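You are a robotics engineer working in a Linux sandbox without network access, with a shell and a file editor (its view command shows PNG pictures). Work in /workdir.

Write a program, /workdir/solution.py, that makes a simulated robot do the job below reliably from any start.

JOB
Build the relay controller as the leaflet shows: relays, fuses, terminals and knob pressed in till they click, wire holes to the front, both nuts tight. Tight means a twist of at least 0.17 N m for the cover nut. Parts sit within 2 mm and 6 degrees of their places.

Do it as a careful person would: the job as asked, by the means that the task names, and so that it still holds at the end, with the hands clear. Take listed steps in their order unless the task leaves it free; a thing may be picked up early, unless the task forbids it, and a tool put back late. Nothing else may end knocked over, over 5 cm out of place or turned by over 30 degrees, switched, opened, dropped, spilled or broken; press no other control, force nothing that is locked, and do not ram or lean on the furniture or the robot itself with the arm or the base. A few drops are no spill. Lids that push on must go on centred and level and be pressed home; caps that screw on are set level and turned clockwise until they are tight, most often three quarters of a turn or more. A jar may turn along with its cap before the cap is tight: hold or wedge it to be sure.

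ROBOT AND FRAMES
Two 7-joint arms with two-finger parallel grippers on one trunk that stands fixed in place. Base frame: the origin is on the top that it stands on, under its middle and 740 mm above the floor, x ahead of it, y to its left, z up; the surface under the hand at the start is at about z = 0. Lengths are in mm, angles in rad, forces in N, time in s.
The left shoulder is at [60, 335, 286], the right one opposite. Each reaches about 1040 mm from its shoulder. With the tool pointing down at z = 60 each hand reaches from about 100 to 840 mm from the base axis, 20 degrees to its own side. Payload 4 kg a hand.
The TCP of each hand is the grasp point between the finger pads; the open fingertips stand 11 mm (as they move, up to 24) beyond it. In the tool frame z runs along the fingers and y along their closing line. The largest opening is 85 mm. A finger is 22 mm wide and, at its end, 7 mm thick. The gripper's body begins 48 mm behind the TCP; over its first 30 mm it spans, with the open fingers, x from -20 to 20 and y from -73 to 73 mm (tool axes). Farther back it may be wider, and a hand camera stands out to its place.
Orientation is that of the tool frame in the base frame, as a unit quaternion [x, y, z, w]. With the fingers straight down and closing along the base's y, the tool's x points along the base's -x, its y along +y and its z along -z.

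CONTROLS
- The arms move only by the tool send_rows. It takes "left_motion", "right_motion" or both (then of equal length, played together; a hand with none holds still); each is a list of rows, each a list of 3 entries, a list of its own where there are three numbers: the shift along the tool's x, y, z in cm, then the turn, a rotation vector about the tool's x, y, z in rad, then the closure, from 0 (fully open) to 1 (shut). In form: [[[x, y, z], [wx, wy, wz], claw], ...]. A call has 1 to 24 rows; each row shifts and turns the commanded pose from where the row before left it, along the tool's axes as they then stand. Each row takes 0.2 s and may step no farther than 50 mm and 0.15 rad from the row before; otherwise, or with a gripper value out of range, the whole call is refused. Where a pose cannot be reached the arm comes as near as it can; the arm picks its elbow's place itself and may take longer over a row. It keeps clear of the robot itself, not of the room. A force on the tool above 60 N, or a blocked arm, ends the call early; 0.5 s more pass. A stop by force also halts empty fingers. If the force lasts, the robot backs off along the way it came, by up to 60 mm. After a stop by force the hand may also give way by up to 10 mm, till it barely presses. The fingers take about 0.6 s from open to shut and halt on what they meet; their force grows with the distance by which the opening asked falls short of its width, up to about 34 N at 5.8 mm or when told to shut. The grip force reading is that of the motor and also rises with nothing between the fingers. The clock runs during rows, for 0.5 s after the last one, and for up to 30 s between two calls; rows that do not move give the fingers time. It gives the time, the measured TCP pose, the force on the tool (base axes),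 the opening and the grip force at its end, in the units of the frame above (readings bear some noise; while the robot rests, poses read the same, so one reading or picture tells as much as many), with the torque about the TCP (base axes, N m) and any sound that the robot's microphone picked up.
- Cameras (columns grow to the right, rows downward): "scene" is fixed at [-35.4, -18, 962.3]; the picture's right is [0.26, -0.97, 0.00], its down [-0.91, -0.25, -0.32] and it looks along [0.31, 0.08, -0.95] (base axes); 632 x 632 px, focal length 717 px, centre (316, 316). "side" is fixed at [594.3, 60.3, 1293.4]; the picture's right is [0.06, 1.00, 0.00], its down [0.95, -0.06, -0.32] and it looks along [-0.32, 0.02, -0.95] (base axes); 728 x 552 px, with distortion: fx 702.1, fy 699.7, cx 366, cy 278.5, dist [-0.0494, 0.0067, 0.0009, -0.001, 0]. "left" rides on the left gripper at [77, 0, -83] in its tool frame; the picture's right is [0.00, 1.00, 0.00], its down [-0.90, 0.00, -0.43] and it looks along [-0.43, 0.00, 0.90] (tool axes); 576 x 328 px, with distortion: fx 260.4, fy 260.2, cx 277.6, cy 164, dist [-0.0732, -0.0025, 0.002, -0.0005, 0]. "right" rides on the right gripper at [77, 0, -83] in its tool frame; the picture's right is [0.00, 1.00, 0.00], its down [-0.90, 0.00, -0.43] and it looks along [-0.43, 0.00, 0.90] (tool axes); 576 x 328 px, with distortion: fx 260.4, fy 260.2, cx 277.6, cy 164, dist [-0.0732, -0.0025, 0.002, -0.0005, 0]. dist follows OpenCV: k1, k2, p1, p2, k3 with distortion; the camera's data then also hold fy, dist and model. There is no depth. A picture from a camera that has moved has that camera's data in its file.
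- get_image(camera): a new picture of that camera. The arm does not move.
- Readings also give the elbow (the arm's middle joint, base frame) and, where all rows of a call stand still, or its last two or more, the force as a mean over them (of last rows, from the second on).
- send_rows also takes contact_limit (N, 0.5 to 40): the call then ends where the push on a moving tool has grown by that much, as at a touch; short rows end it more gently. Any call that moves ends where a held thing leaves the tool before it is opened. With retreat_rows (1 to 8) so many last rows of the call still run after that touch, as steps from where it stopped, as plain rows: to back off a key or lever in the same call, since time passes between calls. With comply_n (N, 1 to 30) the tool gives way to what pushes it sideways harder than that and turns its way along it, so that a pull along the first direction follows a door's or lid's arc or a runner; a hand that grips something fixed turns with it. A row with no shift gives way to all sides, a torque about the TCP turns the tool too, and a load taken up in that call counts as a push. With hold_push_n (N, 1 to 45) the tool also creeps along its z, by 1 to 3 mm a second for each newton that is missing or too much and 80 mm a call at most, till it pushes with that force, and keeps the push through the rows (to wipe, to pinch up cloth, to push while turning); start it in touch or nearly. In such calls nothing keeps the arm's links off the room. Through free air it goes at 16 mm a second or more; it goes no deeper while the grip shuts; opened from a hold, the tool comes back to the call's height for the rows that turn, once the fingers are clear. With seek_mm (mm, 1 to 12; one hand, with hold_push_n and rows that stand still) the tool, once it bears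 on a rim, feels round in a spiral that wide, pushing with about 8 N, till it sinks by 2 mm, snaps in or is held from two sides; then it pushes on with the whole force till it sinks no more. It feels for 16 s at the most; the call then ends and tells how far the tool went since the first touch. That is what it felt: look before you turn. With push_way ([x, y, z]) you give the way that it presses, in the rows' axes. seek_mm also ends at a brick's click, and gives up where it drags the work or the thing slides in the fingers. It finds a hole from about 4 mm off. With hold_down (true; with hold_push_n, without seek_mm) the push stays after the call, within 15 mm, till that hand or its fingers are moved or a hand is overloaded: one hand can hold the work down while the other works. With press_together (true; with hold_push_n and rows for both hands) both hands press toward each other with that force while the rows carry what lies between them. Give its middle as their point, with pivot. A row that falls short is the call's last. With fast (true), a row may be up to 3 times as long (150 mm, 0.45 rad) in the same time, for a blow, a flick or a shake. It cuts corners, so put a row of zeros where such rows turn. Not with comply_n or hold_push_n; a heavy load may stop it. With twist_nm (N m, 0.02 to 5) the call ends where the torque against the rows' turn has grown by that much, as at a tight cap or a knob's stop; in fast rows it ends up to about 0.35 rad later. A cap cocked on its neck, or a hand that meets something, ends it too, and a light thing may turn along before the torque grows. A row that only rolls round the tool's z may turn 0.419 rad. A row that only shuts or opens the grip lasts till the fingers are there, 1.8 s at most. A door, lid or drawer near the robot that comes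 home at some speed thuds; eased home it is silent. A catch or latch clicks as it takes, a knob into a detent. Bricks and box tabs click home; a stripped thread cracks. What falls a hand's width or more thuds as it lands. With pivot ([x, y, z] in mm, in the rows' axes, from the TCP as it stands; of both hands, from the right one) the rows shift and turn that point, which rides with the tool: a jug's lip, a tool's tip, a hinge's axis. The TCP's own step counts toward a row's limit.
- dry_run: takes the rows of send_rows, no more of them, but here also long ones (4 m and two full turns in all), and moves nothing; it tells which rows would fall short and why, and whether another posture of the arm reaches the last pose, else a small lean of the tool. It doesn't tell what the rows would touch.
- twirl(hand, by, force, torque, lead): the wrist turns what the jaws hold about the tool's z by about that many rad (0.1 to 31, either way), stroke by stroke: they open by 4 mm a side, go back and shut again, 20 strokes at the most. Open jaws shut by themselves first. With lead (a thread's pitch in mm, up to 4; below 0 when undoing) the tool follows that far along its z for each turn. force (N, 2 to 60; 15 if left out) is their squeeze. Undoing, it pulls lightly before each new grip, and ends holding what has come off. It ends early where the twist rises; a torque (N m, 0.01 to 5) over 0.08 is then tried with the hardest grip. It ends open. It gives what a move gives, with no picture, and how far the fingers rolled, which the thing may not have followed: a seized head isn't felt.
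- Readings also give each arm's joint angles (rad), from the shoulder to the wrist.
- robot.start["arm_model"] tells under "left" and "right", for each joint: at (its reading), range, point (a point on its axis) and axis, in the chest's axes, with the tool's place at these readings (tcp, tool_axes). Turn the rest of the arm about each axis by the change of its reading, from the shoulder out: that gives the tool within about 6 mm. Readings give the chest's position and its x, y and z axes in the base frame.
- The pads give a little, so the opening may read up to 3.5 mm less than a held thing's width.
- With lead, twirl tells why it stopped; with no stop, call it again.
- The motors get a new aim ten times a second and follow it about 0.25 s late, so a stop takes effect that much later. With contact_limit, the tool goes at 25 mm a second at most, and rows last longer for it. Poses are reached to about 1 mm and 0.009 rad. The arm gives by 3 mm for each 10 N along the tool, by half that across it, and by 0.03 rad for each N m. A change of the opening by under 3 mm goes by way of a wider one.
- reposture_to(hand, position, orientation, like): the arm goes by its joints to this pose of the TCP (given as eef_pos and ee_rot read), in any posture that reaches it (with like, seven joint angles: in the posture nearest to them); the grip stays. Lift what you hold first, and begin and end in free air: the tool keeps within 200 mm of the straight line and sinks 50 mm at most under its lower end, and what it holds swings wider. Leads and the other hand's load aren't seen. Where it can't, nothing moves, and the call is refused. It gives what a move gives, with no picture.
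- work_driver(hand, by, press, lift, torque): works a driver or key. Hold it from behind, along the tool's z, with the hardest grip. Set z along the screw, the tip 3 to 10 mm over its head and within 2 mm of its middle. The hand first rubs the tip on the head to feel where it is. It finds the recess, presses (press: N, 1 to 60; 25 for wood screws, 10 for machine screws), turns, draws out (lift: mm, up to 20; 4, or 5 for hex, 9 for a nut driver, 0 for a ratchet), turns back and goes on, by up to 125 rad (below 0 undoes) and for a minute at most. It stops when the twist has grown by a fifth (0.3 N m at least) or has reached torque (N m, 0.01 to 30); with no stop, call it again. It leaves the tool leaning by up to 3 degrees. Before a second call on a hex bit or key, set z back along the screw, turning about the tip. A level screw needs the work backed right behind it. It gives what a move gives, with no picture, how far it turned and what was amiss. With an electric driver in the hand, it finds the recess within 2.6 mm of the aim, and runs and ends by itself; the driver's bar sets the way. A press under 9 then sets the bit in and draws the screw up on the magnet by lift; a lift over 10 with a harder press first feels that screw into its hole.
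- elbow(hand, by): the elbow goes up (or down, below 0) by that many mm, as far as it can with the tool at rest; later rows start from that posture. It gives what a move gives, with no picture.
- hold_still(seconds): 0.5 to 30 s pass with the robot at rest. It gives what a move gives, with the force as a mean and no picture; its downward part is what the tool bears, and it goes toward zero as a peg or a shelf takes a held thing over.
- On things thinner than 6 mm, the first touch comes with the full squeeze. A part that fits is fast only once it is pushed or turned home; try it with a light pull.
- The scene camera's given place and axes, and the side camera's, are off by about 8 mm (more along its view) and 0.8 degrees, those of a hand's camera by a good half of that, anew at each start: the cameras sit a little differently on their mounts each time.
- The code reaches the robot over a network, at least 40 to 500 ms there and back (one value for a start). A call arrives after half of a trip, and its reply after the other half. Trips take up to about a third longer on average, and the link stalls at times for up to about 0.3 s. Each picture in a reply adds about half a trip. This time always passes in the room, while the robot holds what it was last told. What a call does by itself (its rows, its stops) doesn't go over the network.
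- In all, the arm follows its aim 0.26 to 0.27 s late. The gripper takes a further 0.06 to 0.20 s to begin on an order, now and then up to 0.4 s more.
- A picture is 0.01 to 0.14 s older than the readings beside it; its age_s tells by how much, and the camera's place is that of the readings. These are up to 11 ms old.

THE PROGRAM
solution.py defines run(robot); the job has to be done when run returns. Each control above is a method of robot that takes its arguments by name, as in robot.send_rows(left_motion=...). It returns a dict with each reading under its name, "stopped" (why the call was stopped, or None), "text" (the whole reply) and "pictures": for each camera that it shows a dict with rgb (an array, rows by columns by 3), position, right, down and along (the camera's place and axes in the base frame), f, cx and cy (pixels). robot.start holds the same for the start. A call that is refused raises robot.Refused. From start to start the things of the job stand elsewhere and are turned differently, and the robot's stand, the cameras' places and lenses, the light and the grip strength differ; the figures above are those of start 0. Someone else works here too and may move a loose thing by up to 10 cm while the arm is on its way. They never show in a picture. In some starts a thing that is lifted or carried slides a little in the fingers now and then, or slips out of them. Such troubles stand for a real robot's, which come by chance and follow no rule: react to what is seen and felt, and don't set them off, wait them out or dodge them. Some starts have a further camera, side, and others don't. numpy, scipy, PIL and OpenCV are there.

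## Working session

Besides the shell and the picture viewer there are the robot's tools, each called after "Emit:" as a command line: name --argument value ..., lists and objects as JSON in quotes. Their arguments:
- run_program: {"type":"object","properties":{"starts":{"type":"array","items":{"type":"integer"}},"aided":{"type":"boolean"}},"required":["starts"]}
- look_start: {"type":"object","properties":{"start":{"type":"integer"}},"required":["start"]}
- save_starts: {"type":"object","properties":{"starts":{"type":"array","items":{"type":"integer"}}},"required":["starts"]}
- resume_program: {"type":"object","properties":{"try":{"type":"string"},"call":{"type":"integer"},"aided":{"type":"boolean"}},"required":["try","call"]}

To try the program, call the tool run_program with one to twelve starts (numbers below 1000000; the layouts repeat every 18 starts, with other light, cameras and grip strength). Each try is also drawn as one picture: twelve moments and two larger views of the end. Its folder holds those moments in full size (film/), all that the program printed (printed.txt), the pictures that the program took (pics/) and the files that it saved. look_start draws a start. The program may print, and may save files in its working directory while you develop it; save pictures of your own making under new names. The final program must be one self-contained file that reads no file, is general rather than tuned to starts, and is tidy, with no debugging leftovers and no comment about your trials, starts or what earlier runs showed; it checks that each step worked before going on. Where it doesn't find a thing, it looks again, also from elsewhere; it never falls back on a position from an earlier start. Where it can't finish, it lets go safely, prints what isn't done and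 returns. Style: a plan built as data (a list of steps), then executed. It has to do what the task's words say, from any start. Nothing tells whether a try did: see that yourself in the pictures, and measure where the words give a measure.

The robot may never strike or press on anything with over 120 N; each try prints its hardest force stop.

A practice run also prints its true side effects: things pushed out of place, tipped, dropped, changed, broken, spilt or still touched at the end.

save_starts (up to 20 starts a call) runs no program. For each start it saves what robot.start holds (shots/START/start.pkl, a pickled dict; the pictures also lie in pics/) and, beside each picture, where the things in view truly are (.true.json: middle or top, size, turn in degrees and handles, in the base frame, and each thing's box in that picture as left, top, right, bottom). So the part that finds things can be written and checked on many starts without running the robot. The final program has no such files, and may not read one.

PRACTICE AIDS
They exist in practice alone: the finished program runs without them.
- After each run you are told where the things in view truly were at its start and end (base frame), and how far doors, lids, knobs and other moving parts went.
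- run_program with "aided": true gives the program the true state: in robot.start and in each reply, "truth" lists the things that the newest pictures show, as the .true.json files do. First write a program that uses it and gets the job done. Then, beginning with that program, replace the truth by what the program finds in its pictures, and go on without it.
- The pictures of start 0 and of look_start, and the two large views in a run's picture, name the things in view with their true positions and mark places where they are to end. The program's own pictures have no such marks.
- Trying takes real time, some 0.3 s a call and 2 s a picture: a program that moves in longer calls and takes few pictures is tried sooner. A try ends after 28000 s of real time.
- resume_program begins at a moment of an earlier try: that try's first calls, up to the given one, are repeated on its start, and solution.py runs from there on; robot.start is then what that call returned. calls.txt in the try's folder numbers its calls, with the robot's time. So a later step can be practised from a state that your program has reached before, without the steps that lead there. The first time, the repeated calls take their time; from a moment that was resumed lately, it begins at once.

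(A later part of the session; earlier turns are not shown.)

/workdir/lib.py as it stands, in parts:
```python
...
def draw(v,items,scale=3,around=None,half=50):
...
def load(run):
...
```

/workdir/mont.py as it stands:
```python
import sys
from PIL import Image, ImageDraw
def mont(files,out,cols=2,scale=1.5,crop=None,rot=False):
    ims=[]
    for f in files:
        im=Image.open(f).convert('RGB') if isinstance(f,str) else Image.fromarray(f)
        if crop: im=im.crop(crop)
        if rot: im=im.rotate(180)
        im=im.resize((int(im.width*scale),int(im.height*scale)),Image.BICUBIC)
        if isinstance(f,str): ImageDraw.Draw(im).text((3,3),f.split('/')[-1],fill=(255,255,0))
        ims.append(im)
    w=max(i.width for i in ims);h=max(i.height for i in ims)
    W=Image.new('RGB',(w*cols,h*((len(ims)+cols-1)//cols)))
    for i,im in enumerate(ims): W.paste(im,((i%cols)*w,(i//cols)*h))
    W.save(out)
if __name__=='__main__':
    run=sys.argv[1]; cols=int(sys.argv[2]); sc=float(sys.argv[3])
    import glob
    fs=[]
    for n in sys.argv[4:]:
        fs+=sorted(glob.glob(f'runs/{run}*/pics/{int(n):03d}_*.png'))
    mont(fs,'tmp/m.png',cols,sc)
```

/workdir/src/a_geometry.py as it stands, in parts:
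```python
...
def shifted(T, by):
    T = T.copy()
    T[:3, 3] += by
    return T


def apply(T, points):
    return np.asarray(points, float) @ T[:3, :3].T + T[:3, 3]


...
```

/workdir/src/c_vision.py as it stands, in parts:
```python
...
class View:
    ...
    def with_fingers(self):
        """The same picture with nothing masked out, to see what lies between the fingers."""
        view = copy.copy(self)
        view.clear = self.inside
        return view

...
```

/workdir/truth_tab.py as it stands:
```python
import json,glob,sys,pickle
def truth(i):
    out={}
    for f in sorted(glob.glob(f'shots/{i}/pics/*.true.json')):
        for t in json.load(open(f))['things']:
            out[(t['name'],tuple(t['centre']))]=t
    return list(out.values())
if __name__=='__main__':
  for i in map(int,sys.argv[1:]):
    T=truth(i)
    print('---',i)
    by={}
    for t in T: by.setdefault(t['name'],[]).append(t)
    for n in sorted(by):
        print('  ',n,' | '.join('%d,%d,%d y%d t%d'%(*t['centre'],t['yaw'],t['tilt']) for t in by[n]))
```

```bash
cd /workdir; cut -c1-300 runs/015_start37/log.txt
```

```text
STATE 4 call 0 real 277
===== 4 Step(action='lower over studs', kind='board', place=(0, 0, 13.6), entry=70.6)
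grip right (-42.8 26.0 26.0 | yaw 180.0 tilt 20.0) w 32.7 cost 2.54 1.11 at (265.6 265.7 54.3 | yaw 5.7 tilt 4.3)
   #1 r t297 n24 (303.7 61.9 135.6 | yaw -158.3 tilt 17.3) F [0.6 0.2 0.1] w85.4  
   #2 r t299 n4 (305.7 69.4 136.1 | yaw 179.9 tilt 19.7) F [ 0.8  0.  -0.4] w85.4  
   #3 r PIC 0
   #4 r t304 n24 (219.4 221.9 155.4 | yaw -9.7 tilt 20.0) F [-0.3 -0.7 -0.1] w85.4  
   #5 r t306 n3 (212.0 235.4 156.0 | yaw 4.9 tilt 20.9) F [ 0.3  0.3 -0.3] w85.4  
   #6 r PIC 1
   #7 r t308 n6 (266.2 265.6 123.7 | yaw 5.9 tilt 4.2) F [-0.6  0.   0. ] w85.4  
   #8 r PIC 2
found board 0.68 (228.23 286.76 16.73 | yaw -173.6 tilt 16.5) moved [-1.03 -0.48 -0.25]
grip right (-42.8 26.0 26.0 | yaw 180.0 tilt 20.0) w 32.7 cost 2.54 1.11 at (264.4 265.8 54.6 | yaw 6.0 tilt 4.2)
   #9 r t312 n1 (264.3 265.8 123.5 | yaw 5.9 tilt 4.0) F [ 0.2 -0.2  0.3] w42.8  
   #10 r t315 n5 (263.0 265.7 65.9 | yaw 5.9 tilt 4.0) F [ 0.1 -0.9 -0.1] w42.8 {'contact_limit': 8} 
   #11 r t316 n1 (264.3 265.8 67.3 | yaw 5.9 tilt 4.0) F [0.7 0.1 0. ] w42.8  
   #12 r t317 n3 (263.9 266.0 53.7 | yaw 5.9 tilt 4.0) F [-0.5  0.3  0.3] w42.8 {'contact_limit': 6} 
   #13 r t318 n1 (263.9 266.1 55.0 | yaw 6.4 tilt 4.6) F [ 0.1 -0.1 -0.7] w42.8  
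   #14 r t319 n1 (264.4 266.2 54.6 | yaw 5.9 tilt 4.2) F [ 0.1 -0.3  0.2] w42.8  
   #15 r t320 n1 (265.0 264.7 54.5 | yaw 5.9 tilt 4.0) F [ 0.2 -0.8  0.2] w42.8  
   #16 r t320 n1 (265.2 266.2 55.0 | yaw 6.2 tilt 4.2) F [-0.7 -0.1  0.2] w42.8  
   #17 r t321 n1 (263.6 266.2 55.3 | yaw 6.3 tilt 4.4) F [ 0.6 -0.3 -0.7] w42.8  
   #18 r t322 n1 (263.6 266.3 55.1 | yaw 6.2 tilt 4.5) F [-0.8  0.  -0.7] w32.5  
   #19 r t324 n4 (264.4 265.5 79.5 | yaw 6.2 tilt 4.5) F [-0.8 -0.4 -0.6] w32.5  
   #20 r t330 n24 (282.7 129.5 156.2 | yaw -143.1 tilt 16.9) F [ 0.2 -0.2 -0.4] w32.5  
   #21 r t332 n6 (287.1 96.9 136.8 | yaw 180.0 tilt 20.3) F [-0.2  0.1 -1.9] w32.5  
   #22 r PIC 3
load [0.72 0.71 0.39 0.31] shift [0.03 0.32 0.33] turn [-0.54  0.17 -0.09]
controller (331.06 71.60 15.79 | yaw -0.9 tilt 0.0) 0.84
base (331.07 71.68 15.79 | yaw -0.9 tilt 0.0)
   #23 r t333 n1 (288.9 98.7 136.4 | yaw 179.2 tilt 19.6) F [-0.2  0.2 -1.1] w32.5  
   #24 r t334 n2 (288.7 98.2 117.4 | yaw 179.1 tilt 20.1) F [-0.7 -0.7 -1. ] w32.5  
   #25 r t335 n1 (289.9 98.6 115.8 | yaw 179.2 tilt 20.0) F [-0.5 -0.6 -1.1] w32.5  
   #26 r t336 n1 (288.9 98.3 117.1 | yaw 179.1 tilt 19.5) F [ 0.5  0.5 -0.7] w32.5  
   #27 r t336 n1 (289.1 98.6 117.0 | yaw 179.2 tilt 19.9) F [ 1.   0.4 -0.5] w32.5  
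   #28 r t337 n1 (289.3 98.5 116.6 | yaw 179.1 tilt 19.8) F [ 0.8 -0.1 -0.5] w32.5  
   #29 r t339 n16 (289.1 98.8 100.2 | yaw 179.0 tilt 20.0) F [ 0.1 -0.6  0.4] w32.5 {'contact_limit': 5} stopped in row 7 (right hand): the force on the tool changed by as much as was asked; the commanded pose now lies on the row's line, as far along as the tool got
  short of the seat by [-0.23  0.47 43.45] turned [ 0.09 -0.2  -0.14]
   #30 r t344 n5 (288.7 98.7 56.4 | yaw 179.2 tilt 19.7) F [-0.6 -0.4  1.3] w32.5 {'hold_push_n': 9, 'push_way': [-0.3425031830965082, 0.011005418759581768, 0.939452207579867], 'seek_mm': 3} the right tool went since the first touch: [-0.4, -0.3, -39.1] / stopped in row 5 (right hand): it sank and b
   #31 r t344 n1 (288.7 98.7 56.4 | yaw 179.2 tilt 19.8) F [-0.4 -1.2  2.4] w32.5 {'contact_limit': 5} 
  short of the seat by [-0.63  0.37 -0.35] turned [-0.51  0.03 -0.01]
   #32 r t346 n1 (288.8 97.6 55.3 | yaw 179.2 tilt 19.8) F [0.3 0.7 0.2] w39.3  
   #33 r t347 n4 (288.5 98.7 100.0 | yaw 179.2 tilt 19.7) F [0.5 0.5 0.3] w39.3  
   #34 r PIC 4
STATE 5 call 34 real 360
===== 5 Step(action='click in', kind='relay', place=(0, -9, 15.6), entry=26.6)
grip right (0.0 0.0 44.4 | yaw -90.0 tilt 0.0) w 16 cost 0.00 0.28 at (410.2 -205.3 58.4 | yaw -90.3 tilt 0.0)
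   #35 r t353 n19 (438.4 -206.5 99.0 | yaw -90.2 tilt 21.8) F [-0.6  0.6 -0.4] w85.1  
   #36 r PIC 5
   #37 r t355 n5 (409.5 -205.0 92.7 | yaw -90.3 tilt 0.2) F [-0.4  0.7 -0.4] w85.1  
   #38 r PIC 6
found relay 0.74 (409.68 -204.96 14.00 | yaw -1.0 tilt 0.0) moved [-0.52  0.33 -0.  ]
grip right (0.0 0.0 44.4 | yaw -90.0 tilt 0.0) w 16 cost 0.00 0.28 at (409.7 -205.0 58.4 | yaw -91.0 tilt 0.0)
   #39 r t357 n1 (410.7 -205.3 93.7 | yaw -91.1 tilt 0.1) F [-0.9  0.2 -0.5] w26.7  
   #40 r t358 n2 (409.5 -205.1 76.7 | yaw -91.1 tilt 0.1) F [ 0.3  0.4 -0.2] w26.7 {'contact_limit': 8} 
   #41 r t360 n4 (410.1 -205.3 57.6 | yaw -91.1 tilt 0.3) F [ 0.2 -0.3  0. ] w26.7 {'contact_limit': 6} 
   #42 r t361 n1 (410.1 -205.3 58.7 | yaw -91.1 tilt 0.1) F [ 0.6 -0.3  0. ] w26.7  
   #43 r t362 n1 (409.3 -205.2 58.7 | yaw -91.1 tilt 0.6) F [-0.2  0.7 -0.7] w26.7  
   #44 r t362 n1 (410.3 -204.6 58.5 | yaw -90.6 tilt 0.1) F [-0.3  0.1  0.1] w26.7  
   #45 r t363 n1 (409.5 -204.8 58.4 | yaw -91.1 tilt 0.1) F [-0.4  0.6  0.3] w26.7  
   #46 r t364 n1 (409.5 -204.8 58.5 | yaw -91.1 tilt 0.1) F [ 0.2  0.6 -0.4] w16.0  
   #47 r t366 n4 (409.9 -205.1 82.5 | yaw -91.1 tilt 0.1) F [-0.3 -0.4  0.4] w16.0  
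   #48 r t369 n13 (331.0 62.7 110.0 | yaw -90.6 tilt 0.3) F [-0.4  0.  -0.2] w16.0  
   #49 r PIC 7
load [0.78 0.75 0.76 0.75] shift [-3.02  0.05  3.94] turn [-0.35 -0.5   0.39]
controller (331.11 71.62 15.79 | yaw -1.1 tilt 0.0) 0.85
base (331.16 71.73 15.79 | yaw -1.2 tilt 0.0)
   #50 r t370 n1 (332.2 64.8 114.0 | yaw -90.6 tilt 0.8) F [-0.7 -0.1  0.4] w16.0  
   #51 r t371 n2 (332.1 64.9 95.4 | yaw -90.6 tilt 0.8) F [ 0.1 -0.8 -1.5] w16.0  
   #52 r t372 n1 (330.8 65.0 94.4 | yaw -90.6 tilt 0.7) F [ 0.  -0.7 -1.1] w16.0  
   #53 r t373 n1 (331.5 66.4 92.8 | yaw -91.1 tilt 0.5) F [0.  0.  0.6] w16.0  
   #54 r t374 n1 (330.3 65.0 93.7 | yaw -90.6 tilt 0.4) F [ 0.6  0.  -0.7] w16.0  
   #55 r t374 n1 (331.7 65.1 93.6 | yaw -90.6 tilt 0.8) F [ 1.2 -0.5 -0.1] w16.0  
   #56 r t375 n1 (331.7 65.3 93.7 | yaw -90.6 tilt 0.8) F [ 0.1  0.1 -0.6] w16.0  
   #57 r t377 n6 (330.7 66.3 86.6 | yaw -90.6 tilt 0.7) F [ 0.4 -0.1 -0.5] w16.0 {'contact_limit': 4} stopped in row 4 (right hand): the force on the tool changed by as much as was asked; the commanded pose now lies on the row's line, as far along as the tool got
  short of the seat by [-0.55  0.88  6.75] turned [ 0.14 -0.51  0.15]
   #58 r t388 n5 (329.1 64.2 80.2 | yaw -91.3 tilt 1.4) F [-0.5 -0.9  0.5] w16.0 {'hold_push_n': 10, 'push_way': [-0.01133067403907322, -0.002764652457980084, 0.9999319839482116], 'seek_mm': 3} the right tool went since the first touch: [-2.3, -2.1, -2.7] / heard: snap / stopped in row 5 (right hand
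  short of the seat by [-2.15 -1.22  0.35] turned [-1.32 -1.46 -0.5 ]
   #59 r t390 n8 (329.3 64.2 79.5 | yaw -91.3 tilt 1.6) F [-1.9 -1.7 10.5] w16.0 {'hold_push_n': 10, 'push_way': [0.01391636182540746, -0.019956518869490607, 0.9997039923037999]} 
  short of the seat by [-1.95 -1.22 -0.35] turned [-1.49 -1.63 -0.5 ]
   #60 r t393 n8 (329.5 64.4 79.0 | yaw -91.3 tilt 1.6) F [-3.3 -6.  18.2] w16.0 {'hold_push_n': 18, 'push_way': [0.01671156549929702, -0.02281540679942322, 0.9996000103997298]} 
  short of the seat by [-1.75 -1.02 -0.85] turned [-1.49 -1.63 -0.5 ]
   #61 r t395 n8 (330.0 64.4 78.6 | yaw -91.5 tilt 1.7) F [-2.7 -7.  26.9] w16.0 {'hold_push_n': 28, 'push_way': [0.01671156549929702, -0.02281540679942322, 0.9996000103997298]} 
  short of the seat by [-1.25 -1.02 -1.25] turned [-1.33 -1.79 -0.66]
   #62 r t397 n1 (329.9 64.3 79.0 | yaw -91.5 tilt 1.7) F [ 0.2 -0.4 -0.6] w21.9  
   #63 r t398 n4 (329.2 64.2 110.0 | yaw -91.5 tilt 1.7) F [ 0.1 -0.5  0.5] w21.9  
   #64 r PIC 8
STATE 6 call 64 real 471
===== 6 Step(action='click in', kind='relay', place=(0, 18, 15.6), entry=26.6)
grip right (0.0 0.0 44.4 | yaw -90.0 tilt 0.0) w 16 cost 0.00 0.00 at (409.7 -85.0 58.4 | yaw -89.8 tilt 0.0)
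   #65 r t401 n8 (437.7 -86.1 97.6 | yaw -89.7 tilt 22.3) F [0.4 0.4 0.3] w85.4  
   #66 r PIC 9
   #67 r t403 n5 (410.7 -85.0 93.3 | yaw -89.8 tilt 0.4) F [ 0.2 -0.2  0.6] w85.4  
   #68 r PIC 10
found relay 0.78 (409.91 -84.64 14.00 | yaw -0.1 tilt 0.0) moved [0.19 0.36 0.  ]
grip right (0.0 0.0 44.4 | yaw -90.0 tilt 0.0) w 16 cost 0.00 0.00 at (409.9 -84.6 58.4 | yaw -90.1 tilt 0.0)
   #69 r t406 n1 (409.6 -84.5 92.8 | yaw -89.8 tilt 0.3) F [0.1 0.7 0. ] w25.4  
   #70 r t407 n2 (409.2 -84.3 75.7 | yaw -89.8 tilt 0.1) F [-0.1 -0.3  0.6] w25.4 {'contact_limit': 8} 
   #71 r t408 n1 (410.2 -84.1 75.9 | yaw -90.3 tilt 0.3) F [-0.3  0.2  0.2] w25.4  
   #72 r t409 n4 (409.4 -84.8 58.5 | yaw -90.3 tilt 0.1) F [-0.4  0.5 -0.2] w25.4 {'contact_limit': 6} 
   #73 r t410 n1 (410.5 -84.9 58.7 | yaw -90.3 tilt 0.3) F [-0.7  0.2 -0.1] w25.4  
   #74 r t411 n1 (409.4 -85.0 58.5 | yaw -90.3 tilt 0.3) F [-0.4 -0.4 -0.1] w25.4  
   #75 r t412 n1 (410.0 -84.7 58.6 | yaw -89.8 tilt 0.3) F [ 0.1 -0.1  0.3] w25.4  
   #76 r t412 n1 (410.1 -84.8 58.5 | yaw -89.8 tilt 0.3) F [-0.7  0.  -0.2] w25.4  
   #77 r t413 n1 (410.0 -84.8 58.4 | yaw -90.3 tilt 0.5) F [ 0.3 -0.1 -0.5] w25.4  
   #78 r t414 n1 (410.0 -84.7 58.5 | yaw -90.3 tilt 0.5) F [-0.3  0.6 -0.5] w16.0  
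   #79 r t416 n4 (410.0 -84.2 83.5 | yaw -90.3 tilt 0.5) F [-0.8  0.2 -0.6] w16.0  
   #80 r t419 n10 (330.5 89.2 109.2 | yaw -91.0 tilt 0.2) F [0.2 0.1 0. ] w16.0  
   #81 r PIC 11
load [0.77 0.75 0.75 0.76] shift [-2.99 -0.01  3.05] turn [-0.36 -0.79  0.12]
controller (331.01 72.41 15.79 | yaw -0.9 tilt 0.0) 0.82
base (330.99 72.41 15.79 | yaw -0.9 tilt 0.0)
   #82 r t420 n1 (332.0 92.8 112.3 | yaw -91.0 tilt 0.8) F [ 0.3 -0.3 -0.8] w16.0  
   #83 r t421 n2 (332.0 93.0 93.0 | yaw -90.6 tilt 1.3) F [-0.5  0.5 -0.4] w16.0  
   #84 r t422 n1 (330.8 91.9 93.1 | yaw -91.0 tilt 0.8) F [ 0.5  0.3 -0.9] w16.0  
   #85 r t422 n1 (331.8 93.1 93.1 | yaw -90.5 tilt 0.6) F [-0.4  0.7 -0.5] w16.0  
   #86 r t423 n1 (332.1 92.2 93.1 | yaw -91.1 tilt 1.2) F [-0.1  0.7  0.1] w16.0  
   #87 r t424 n1 (331.9 92.1 93.0 | yaw -90.5 tilt 0.8) F [-0.6  0.2  0.1] w16.0  
   #88 r t425 n1 (330.6 92.2 93.8 | yaw -90.5 tilt 0.8) F [-0.4 -1.1  0.5] w16.0  
   #89 r t426 n6 (332.2 92.6 83.2 | yaw -91.0 tilt 0.8) F [-0.6  0.1  0.4] w16.0 {'contact_limit': 4} stopped in row 5 (right hand): the force on the tool changed by as much as was asked; the commanded pose now lies on the row's line, as far along as the tool got
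  short of the seat by [0.59 0.23 4.24] turned [-0.14  0.13 -0.2 ]
   #90 r t429 n8 (332.4 92.9 82.9 | yaw -91.0 tilt 0.9) F [-0.3 -1.   9.1] w16.0 {'hold_push_n': 10, 'push_way': [-0.011242023564241563, 0.008581544678042048, 0.9998999819967593]} 
  short of the seat by [0.79 0.53 3.94] turned [ 0.1  -0.11 -0.2 ]
   #91 r t431 n8 (332.6 93.5 82.8 | yaw -91.0 tilt 0.9) F [-1.5 -4.  16.2] w16.0 {'hold_push_n': 18, 'push_way': [-0.015520560892547273, 0.0043747218291018035, 0.9998699785464603]} 
  short of the seat by [0.99 1.13 3.84] turned [ 0.1  -0.11 -0.2 ]
   #92 r t433 n8 (333.0 93.6 82.6 | yaw -91.1 tilt 0.9) F [-2.1 -5.9 28.4] w16.0 {'hold_push_n': 28, 'push_way': [-0.015520560892547273, 0.0043747218291018035, 0.9998699785464603]} 
  short of the seat by [1.39 1.23 3.64] turned [ 0.1  -0.44 -0.37]
   #93 r t435 n1 (333.1 93.1 83.1 | yaw -91.1 tilt 0.9) F [ 0.2 -0.7 -0.1] w22.0  
   #94 r t437 n4 (331.5 92.8 113.0 | yaw -91.0 tilt 1.1) F [ 0.8  0.2 -0.5] w22.0  
   #95 r PIC 12
STATE 7 call 95 real 548
===== 7 Step(action='click in', kind='relay', place=(0, 45, 15.6), entry=26.6)
grip right (0.0 0.0 44.4 | yaw -90.0 tilt 0.0) w 16 cost 0.00 0.15 at (410.0 -145.2 58.4 | yaw -89.3 tilt 0.0)
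   #96 r t440 n10 (439.9 -147.8 100.2 | yaw -89.0 tilt 22.1) F [-0.7  0.2 -0.6] w85.2  
   #97 r PIC 13
   #98 r t442 n5 (408.3 -144.5 91.9 | yaw -89.5 tilt 0.2) F [ 0.5 -0.4  0.2] w85.2  
   #99 r PIC 14
found relay 0.75 (409.97 -144.67 14.00 | yaw -0.6 tilt 0.0) moved [-0.03  0.53 -0.  ]
grip right (0.0 0.0 44.4 | yaw -90.0 tilt 0.0) w 16 cost 0.00 0.15 at (410.0 -144.7 58.4 | yaw -90.6 tilt 0.0)
   #100 r t444 n1 (410.5 -144.2 92.1 | yaw -90.6 tilt 0.3) F [0.1 0.9 0.3] w25.3  
   #101 r t445 n2 (410.8 -145.1 76.0 | yaw -90.6 tilt 0.3) F [0.9 0.2 0.1] w25.3 {'contact_limit': 8} 
   #102 r t446 n1 (410.1 -144.5 76.3 | yaw -90.6 tilt 0.4) F [ 0.1 -0.1 -0.7] w25.3  
   #103 r t447 n4 (410.6 -144.5 59.0 | yaw -90.6 tilt 0.3) F [-0.4  0.6  0.5] w25.3 {'contact_limit': 6} 
   #104 r t448 n1 (410.7 -144.6 58.0 | yaw -90.6 tilt 0.2) F [ 0.1 -0.3 -1.9] w25.3  
   #105 r t449 n1 (409.9 -144.9 59.1 | yaw -90.6 tilt 0.3) F [-0.1 -0.7  0.7] w25.3  
   #106 r t450 n1 (409.9 -144.1 59.0 | yaw -90.6 tilt 0.3) F [-0.2  0.1  0.3] w16.1  
   #107 r t451 n4 (408.7 -143.8 84.5 | yaw -90.6 tilt 0.3) F [-0.1 -0.1  0.1] w16.1  
   #108 r t454 n12 (332.6 117.6 108.1 | yaw -90.6 tilt 0.4) F [-0.2  0.   0. ] w16.1  
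   #109 r PIC 15
load [0.69 0.5  0.5  0.56] shift [-2.83  0.01  2.9 ] turn [-0.33 -0.59  0.11]
controller (331.46 72.47 15.79 | yaw -0.8 tilt 0.0) 0.77
base (331.57 72.63 15.79 | yaw -0.8 tilt 0.0)
   #110 r t456 n1 (333.8 120.8 111.4 | yaw -90.8 tilt 1.1) F [ 0.4 -0.2 -0.2] w16.1  
   #111 r t457 n2 (333.3 120.6 93.2 | yaw -90.8 tilt 1.1) F [ 0.5 -0.9  0.2] w16.1  
   #112 r t458 n1 (332.2 120.4 92.8 | yaw -90.8 tilt 0.7) F [-0.4 -0.4 -0.6] w16.1  
   #113 r t458 n1 (332.2 119.4 94.0 | yaw -90.3 tilt 0.4) F [-0.6  0.1  0.5] w16.1  
   #114 r t459 n1 (333.2 120.2 92.4 | yaw -90.8 tilt 1.1) F [ 0.2  0.  -0.4] w16.1  
   #115 r t460 n1 (332.1 120.4 93.9 | yaw -90.8 tilt 0.7) F [ 0.5 -0.5 -1.7] w16.1  
   #116 r t461 n1 (332.3 120.3 93.4 | yaw -90.3 tilt 0.3) F [ 0.2 -0.2  0. ] w16.1  
   #117 r t462 n6 (332.9 119.2 83.2 | yaw -90.3 tilt 0.3) F [-0.7 -0.3 -0.1] w16.1 {'contact_limit': 4} stopped in row 6 (right hand): the force on the tool changed by as much as was asked; the commanded pose now lies on the row's line, as far along as the tool got
  short of the seat by [ 0.44 -1.08  3.87] turned [-0.27 -0.32  0.32]
   #118 r t465 n8 (333.3 119.3 82.9 | yaw -90.4 tilt 0.5) F [-1.2 -5.  10.2] w16.1 {'hold_push_n': 10, 'push_way': [-0.00565761807877053, 1.600457730911069e-05, 0.9999839954226908]} 
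  short of the seat by [ 0.84 -0.98  3.57] turned [-0.11 -0.32  0.24]
   #119 r t467 n8 (333.3 119.4 82.7 | yaw -90.4 tilt 0.5) F [-2.8 -7.4 19.2] w16.1 {'hold_push_n': 18, 'push_way': [-0.008480307009088611, 2.9965749148722944e-05, 0.9999640411010213]} 
  short of the seat by [ 0.84 -0.88  3.37] turned [-0.11 -0.32  0.24]
   #120 r t469 n8 (333.5 120.0 82.2 | yaw -90.4 tilt 0.6) F [ -3.1 -10.4  29. ] w16.1 {'hold_push_n': 28, 'push_way': [-0.008480307009088611, 2.9965749148722944e-05, 0.9999640411010213]} 
  short of the seat by [ 1.04 -0.28  2.87] turned [-0.11 -0.65  0.24]
   #121 r t471 n1 (333.4 120.3 83.2 | yaw -90.4 tilt 0.6) F [ 0.5  0.5 -0.2] w22.2  
   #122 r t473 n4 (332.3 121.0 112.1 | yaw -90.4 tilt 0.7) F [ 0.5 -0.4  0.3] w22.2  
   #123 r PIC 16
STATE 8 call 123 real 632
===== 8 Step(action='click in', kind='blue fuse', place=(36, -30, 15.6), entry=26.6)
grip left (-0.0 -0.0 40.5 | yaw 90.0 tilt 0.0) w 9 cost 0.00 0.58 at (349.7 -145.3 54.5 | yaw 90.2 tilt 0.0)
   #124 r t479 n21 (328.9 -600.3 301.2 | yaw -90.1 tilt 0.3) F [ 0.5 -0.2  1.1] w22.2  
   #125 l t484 n20 (376.7 -143.5 95.3 | yaw 90.2 tilt 22.1) F [-0.1 -0.5  0.7] w85.0  
   #126 l PIC 17
   #127 l t486 n5 (350.7 -144.2 88.5 | yaw 90.4 tilt 0.1) F [ 0.1 -0.2 -0.7] w85.0  
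   #128 l PIC 18
found blue fuse 0.58 (349.82 -144.30 14.00 | yaw 0.6 tilt 0.0) moved [0.1  1.05 0.  ]
grip left (-0.0 -0.0 40.5 | yaw 90.0 tilt 0.0) w 9 cost 0.00 0.58 at (349.8 -144.3 54.5 | yaw 90.6 tilt 0.0)
   #129 l t488 n1 (349.2 -144.3 88.9 | yaw 90.4 tilt 0.3) F [-0.3  0.9  0.2] w19.1  
   #130 l t489 n2 (349.9 -145.2 72.7 | yaw 90.4 tilt 0.3) F [ 0.1  0.9 -1. ] w19.1 {'contact_limit': 8} 
   #131 l t490 n1 (350.2 -144.3 72.0 | yaw 91.0 tilt 0.3) F [ 0.3 -0.5  0.1] w19.1  
   #132 l t492 n4 (349.7 -145.1 53.7 | yaw 90.6 tilt 0.0) F [-0.1  0.7  0.8] w19.1 {'contact_limit': 6} 
   #133 l t492 n1 (350.7 -145.1 55.2 | yaw 90.6 tilt 0.2) F [-1.2 -0.9 -0.4] w19.1  
   #134 l t493 n1 (350.1 -144.0 55.0 | yaw 90.6 tilt 0.2) F [0.  0.1 0.3] w19.1  
   #135 l t494 n1 (350.1 -143.9 54.9 | yaw 90.6 tilt 0.2) F [ 0.3 -0.6  0.3] w9.4  
   #136 l t496 n4 (349.9 -143.6 80.2 | yaw 90.6 tilt 0.2) F [ 0.4  0.7 -0.1] w9.4  
   #137 l t499 n10 (365.2 43.9 104.7 | yaw 89.0 tilt 0.2) F [ 0.4 -0.1  0.2] w8.5  
   #138 l PIC 19
load [0.43 0.37 0.47 0.39] shift [-1.16  0.03  1.79] turn [ 0.35 -2.01  0.09]
controller (331.44 72.07 15.79 | yaw -1.1 tilt 0.0) 0.76
base (331.65 71.95 15.79 | yaw -1.3 tilt 0.0)
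   #139 l t500 n1 (366.0 43.2 106.3 | yaw 88.7 tilt 1.8) F [ 0.8 -0.1  1. ] w8.5  
   #140 l t501 n2 (366.3 42.6 87.3 | yaw 88.7 tilt 2.0) F [-0.1  0.5 -1.1] w8.5  
   #141 l t502 n1 (367.3 41.8 88.4 | yaw 88.7 tilt 2.0) F [ 0.8 -0.5  0.8] w8.5  
   #142 l t503 n6 (368.1 41.0 79.0 | yaw 88.7 tilt 2.0) F [ 0.1 -0.2  1.2] w8.5 {'contact_limit': 4} stopped in row 6 (left hand): the force on the tool changed by as much as was asked; the commanded pose now lies on the row's line, as far along as the tool got
  short of the seat by [ 0.85 -0.75  4.92] turned [-0.02 -0.13 -0.07]
   #143 l t505 n8 (368.2 41.0 78.4 | yaw 88.7 tilt 2.2) F [-0.2  0.6 10.4] w8.5 {'hold_push_n': 10, 'push_way': [-0.03539293880975021, -0.0038414506725538214, 0.9993660906490373]} 
  short of the seat by [ 0.95 -0.75  4.32] turned [-0.1   0.11 -0.07]
   #144 l t508 n8 (368.6 39.9 78.3 | yaw 88.7 tilt 2.2) F [-0.9  1.1 17.5] w8.5 {'hold_push_n': 18, 'push_way': [-0.036853292700728464, -0.008066531891195801, 0.9992881295604198]} 
  short of the seat by [ 1.35 -1.85  4.22] turned [-0.18  0.03 -0.07]
   #145 l t510 n8 (369.1 39.5 77.9 | yaw 88.7 tilt 2.4) F [-4.6  3.  29.7] w9.2 {'hold_push_n': 28, 'push_way': [-0.038250235202253936, -0.0066366527594898216, 0.9992461530309344]} 
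  short of the seat by [ 1.85 -2.25  3.82] turned [-0.34  0.04 -0.07]
   #146 l t512 n1 (368.9 39.7 78.8 | yaw 88.7 tilt 2.4) F [0.4 0.5 0.6] w14.9  
   #147 l t514 n4 (368.4 40.2 109.3 | yaw 88.7 tilt 2.1) F [-0.6  0.1 -0.6] w14.9  
   #148 l PIC 20
   #149 l t518 n17 (329.4 599.8 300.6 | yaw 90.2 tilt 0.4) F [ 0.4  0.  -0.3] w14.9  
```

View /workdir/runs/015_start37/film.png

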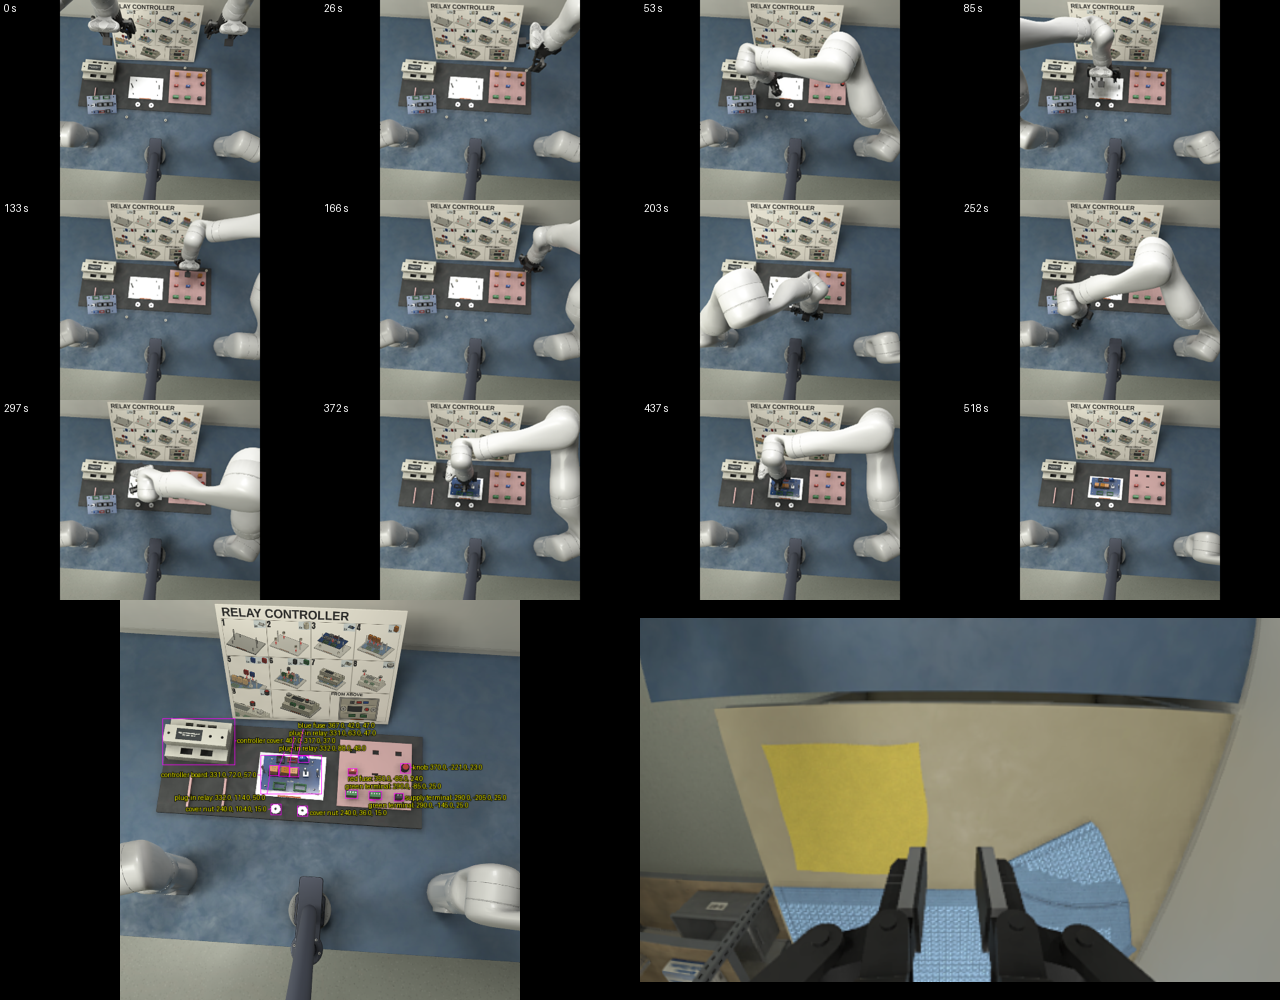

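```bash
cd /workdir; cat > t.py <<'E'
from lib import *
V=load('015')
ims=[]
for i in (7,11,19):
    v=V[i].with_fingers();k,P=v.p['load'];T=shifted(v.tool,v.lens.offset)@P
    c=apply(T,(0,0,10))
    ims+=[draw(v,[],6,c,50),draw(v,[(k,T)],6,c,50)]
mont(ims,'tmp/m.png',3,.8) if 0 else mont([ims[i] for i in (0,2,4,1,3,5)],'tmp/m.png',3,.9)
mont([V[i].rgb.astype(np.uint8) for i in (4,8,16,20)],'tmp/m2.png',2,1.5)
E
python3 t.py
```

```text
(no output)
```

View /workdir/tmp/m.png

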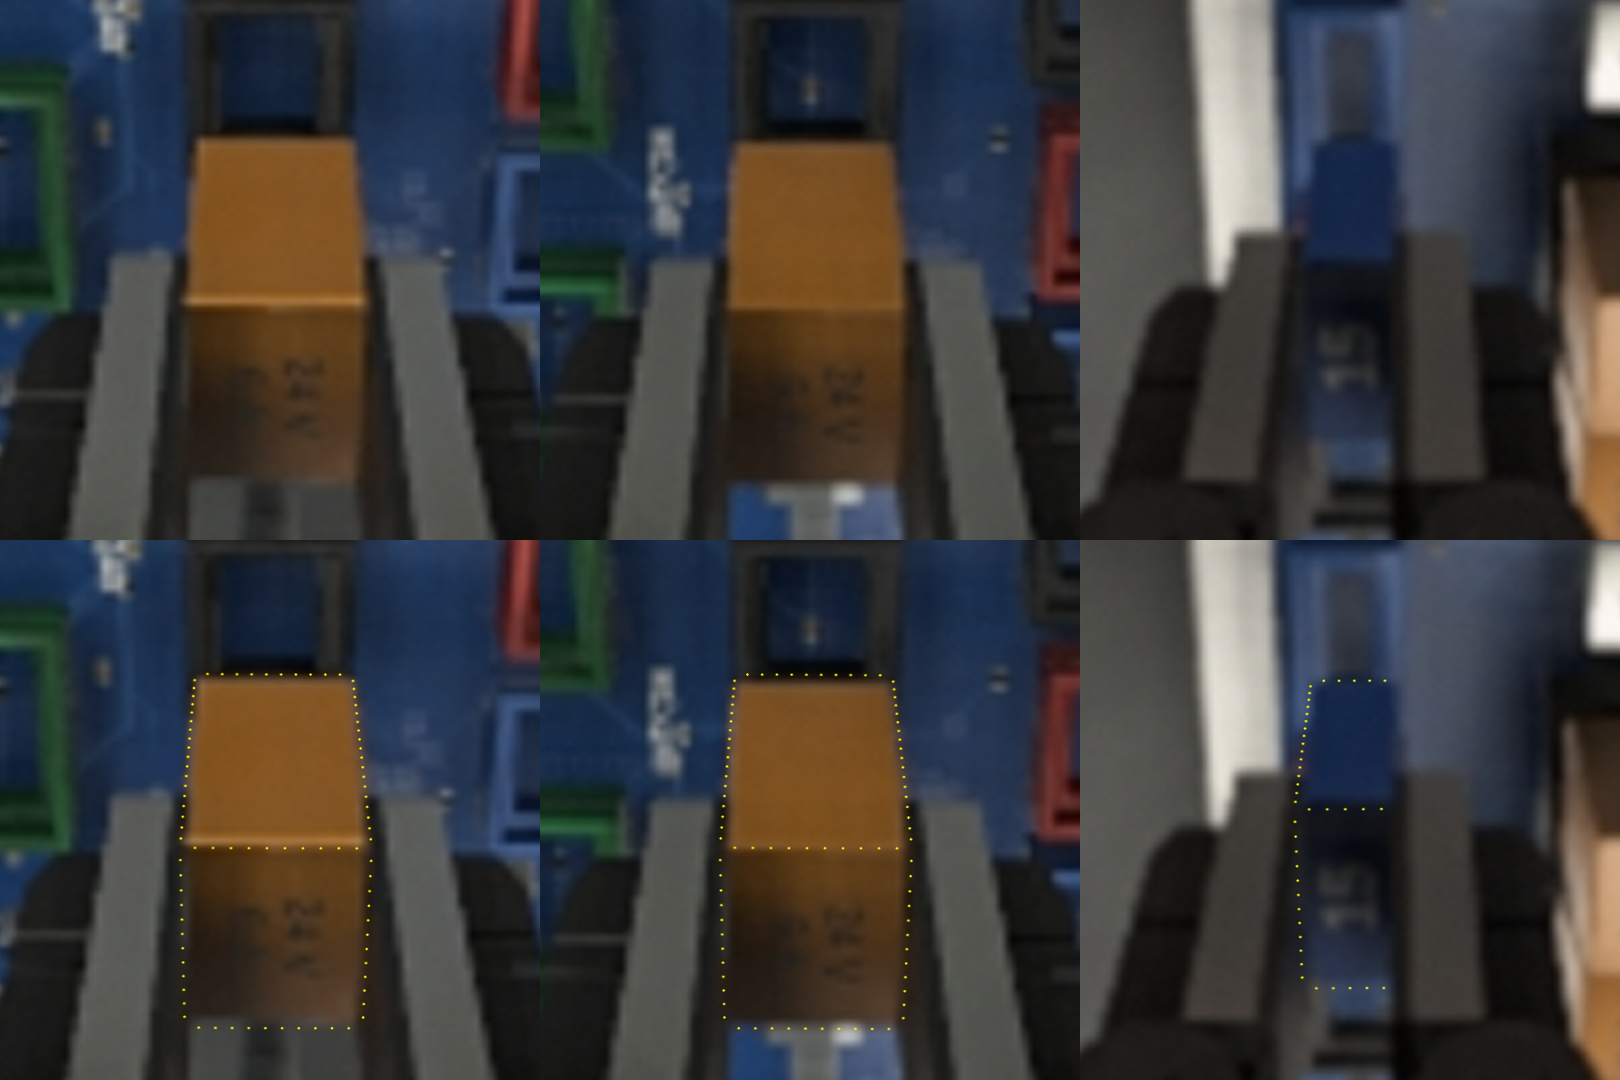

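View /workdir/tmp/m2.png

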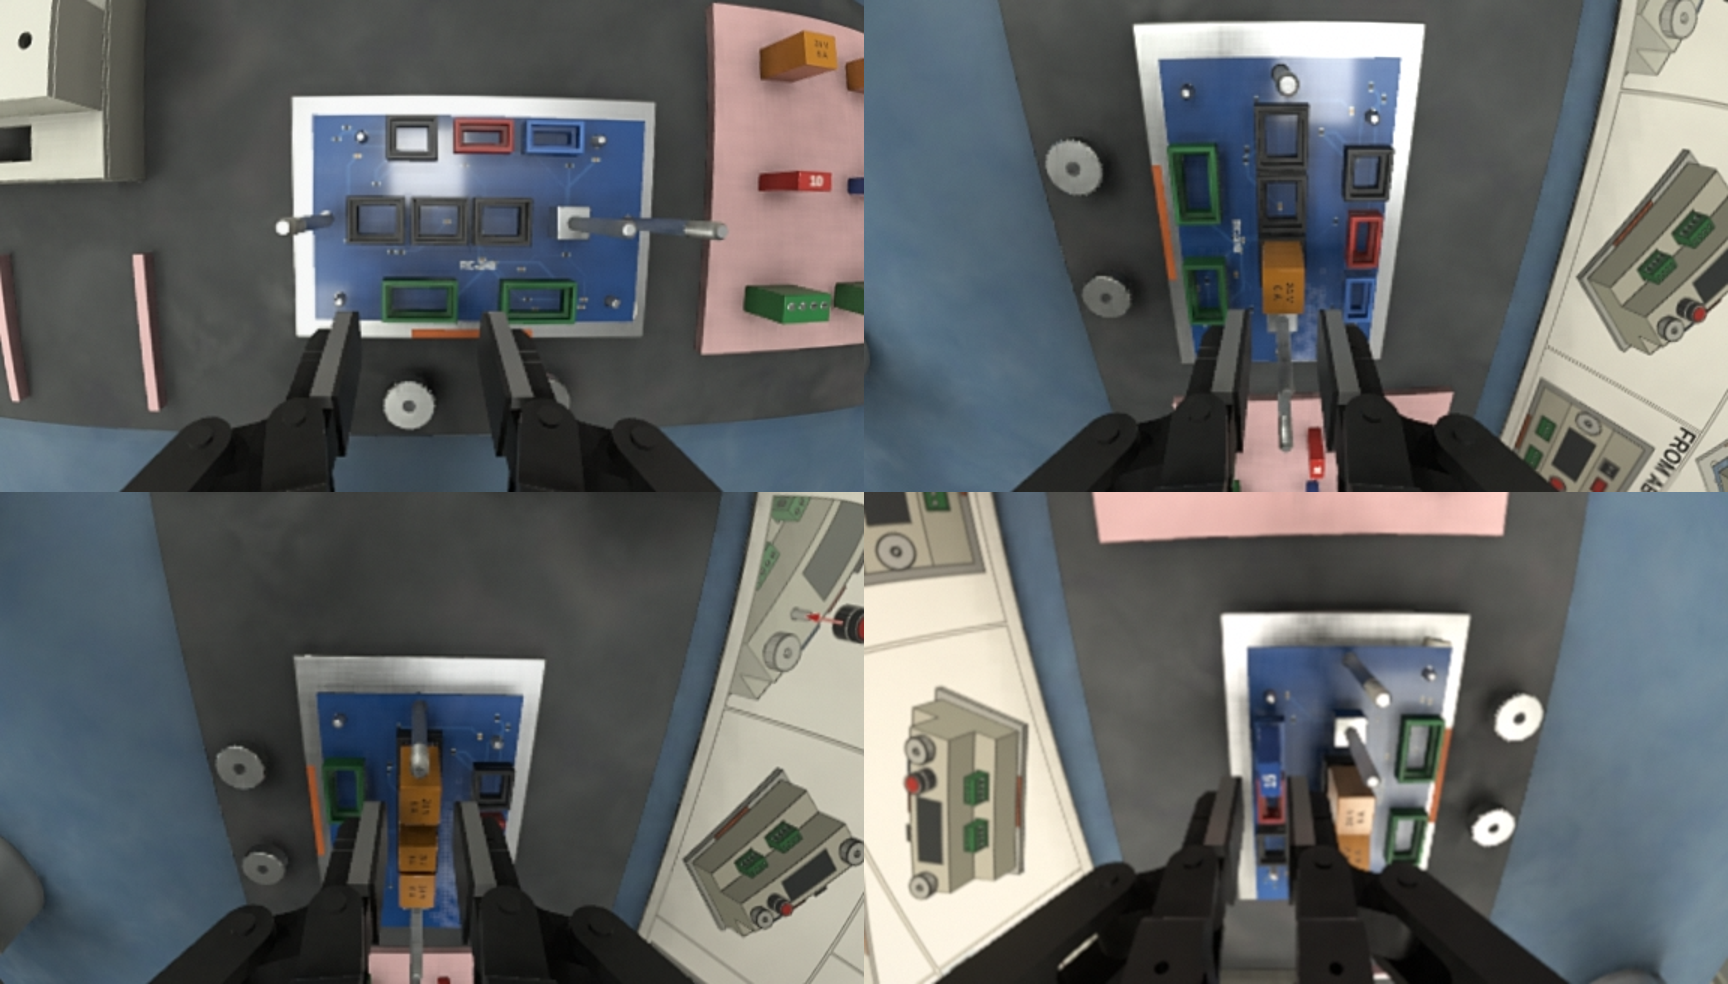

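```bash
cd /workdir; ls -l --time-style=full-iso runs/014*/log.txt runs/014*/solution.py runs/014*/film.png | awk '{print $7,$9}' | sort; sed -n '155,165p;188,196p;214,220p' runs/015_start37/calls.txt | cut -c1-250; python3 -c "
import pickle;d=pickle.load(open('shots/0/start.pkl','rb'));print(list(d))"; grep -n "seek_mm" runs/015_start37/log.txt | cut -c150-700
```

```text
00:00:00.000000000 runs/014_start38/film.png
00:00:00.000000000 runs/014_start39/film.png
00:00:00.000000000 runs/014_start41/film.png
00:00:00.000000000 runs/014_start42/film.png
00:00:00.000000000 runs/014_start43/film.png
00:00:00.000000000 runs/014_start44/film.png
00:00:00.000000000 runs/014_start45/film.png
00:00:00.000000000 runs/014_start46/film.png
21:15:19.272395903 runs/014_start38/solution.py
21:15:19.437124331 runs/014_start43/solution.py
21:15:19.737778875 runs/014_start44/solution.py
21:15:22.695084627 runs/014_start46/solution.py
21:15:51.259530510 runs/014_start42/solution.py
21:15:53.347363086 runs/014_start45/solution.py
21:15:53.500946312 runs/014_start41/solution.py
21:15:54.274677654 runs/014_start39/solution.py
21:19:53.560946312 runs/014_start41/log.txt
21:19:56.740946312 runs/014_start46/log.txt
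21:20:20.640946312 runs/014_start45/log.txt
21:20:26.316946312 runs/014_start39/log.txt
21:20:27.096946312 runs/014_start43/log.txt
21:20:33.368946312 runs/014_start44/log.txt
21:20:38.012946312 runs/014_start42/log.txt
21:21:03.776946312 runs/014_start38/log.txt
155 278.2 s send_rows
156 279.5 s send_rows
157 280.5 s send_rows
158 281.9 s send_rows
159 282.0 s get_image
160 297.3 s send_rows
161 298.7 s send_rows
162 298.8 s get_image
163 304.4 s send_rows
164 305.6 s send_rows
165 305.7 s get_image
188 339.3 s send_rows
189 343.6 s send_rows
190 344.4 s send_rows
191 345.8 s send_rows
192 347.2 s send_rows
193 347.3 s get_image
194 353.1 s send_rows
195 353.1 s get_image
196 354.9 s send_rows
214 374.5 s send_rows
215 375.3 s send_rows
216 376.7 s send_rows
217 388.4 s send_rows
218 390.5 s send_rows
219 392.7 s send_rows
220 394.9 s send_rows
['stopped', 'text', 't', 'left_eef_pos', 'left_ee_rot', 'left_contact_force', 'left_moment', 'left_grip_width', 'left_grip_force', 'left_joint angles', 'left_elbow', 'right_eef_pos', 'right_ee_rot', 'right_contact_force', 'right_moment', 'right_grip_width', 'right_grip_force', 'right_joint angles', 'right_elbow', 'chest position', 'chest axes', 'pictures', 'arm_model']
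759581768, 0.939452207579867], 'seek_mm': 3} the right tool went since the first touch: [-0.4, -0.3, -39.1] / stopped in row 5 (right hand): it sank and bears again, or is held from two sides; the commanded pose is now the measured one
52457980084, 0.9999319839482116], 'seek_mm': 3} the right tool went since the first touch: [-2.3, -2.1, -2.7] / heard: snap / stopped in row 5 (right hand): it sank and bears again, or is held from two sides; the commanded pose is now the measured one
```

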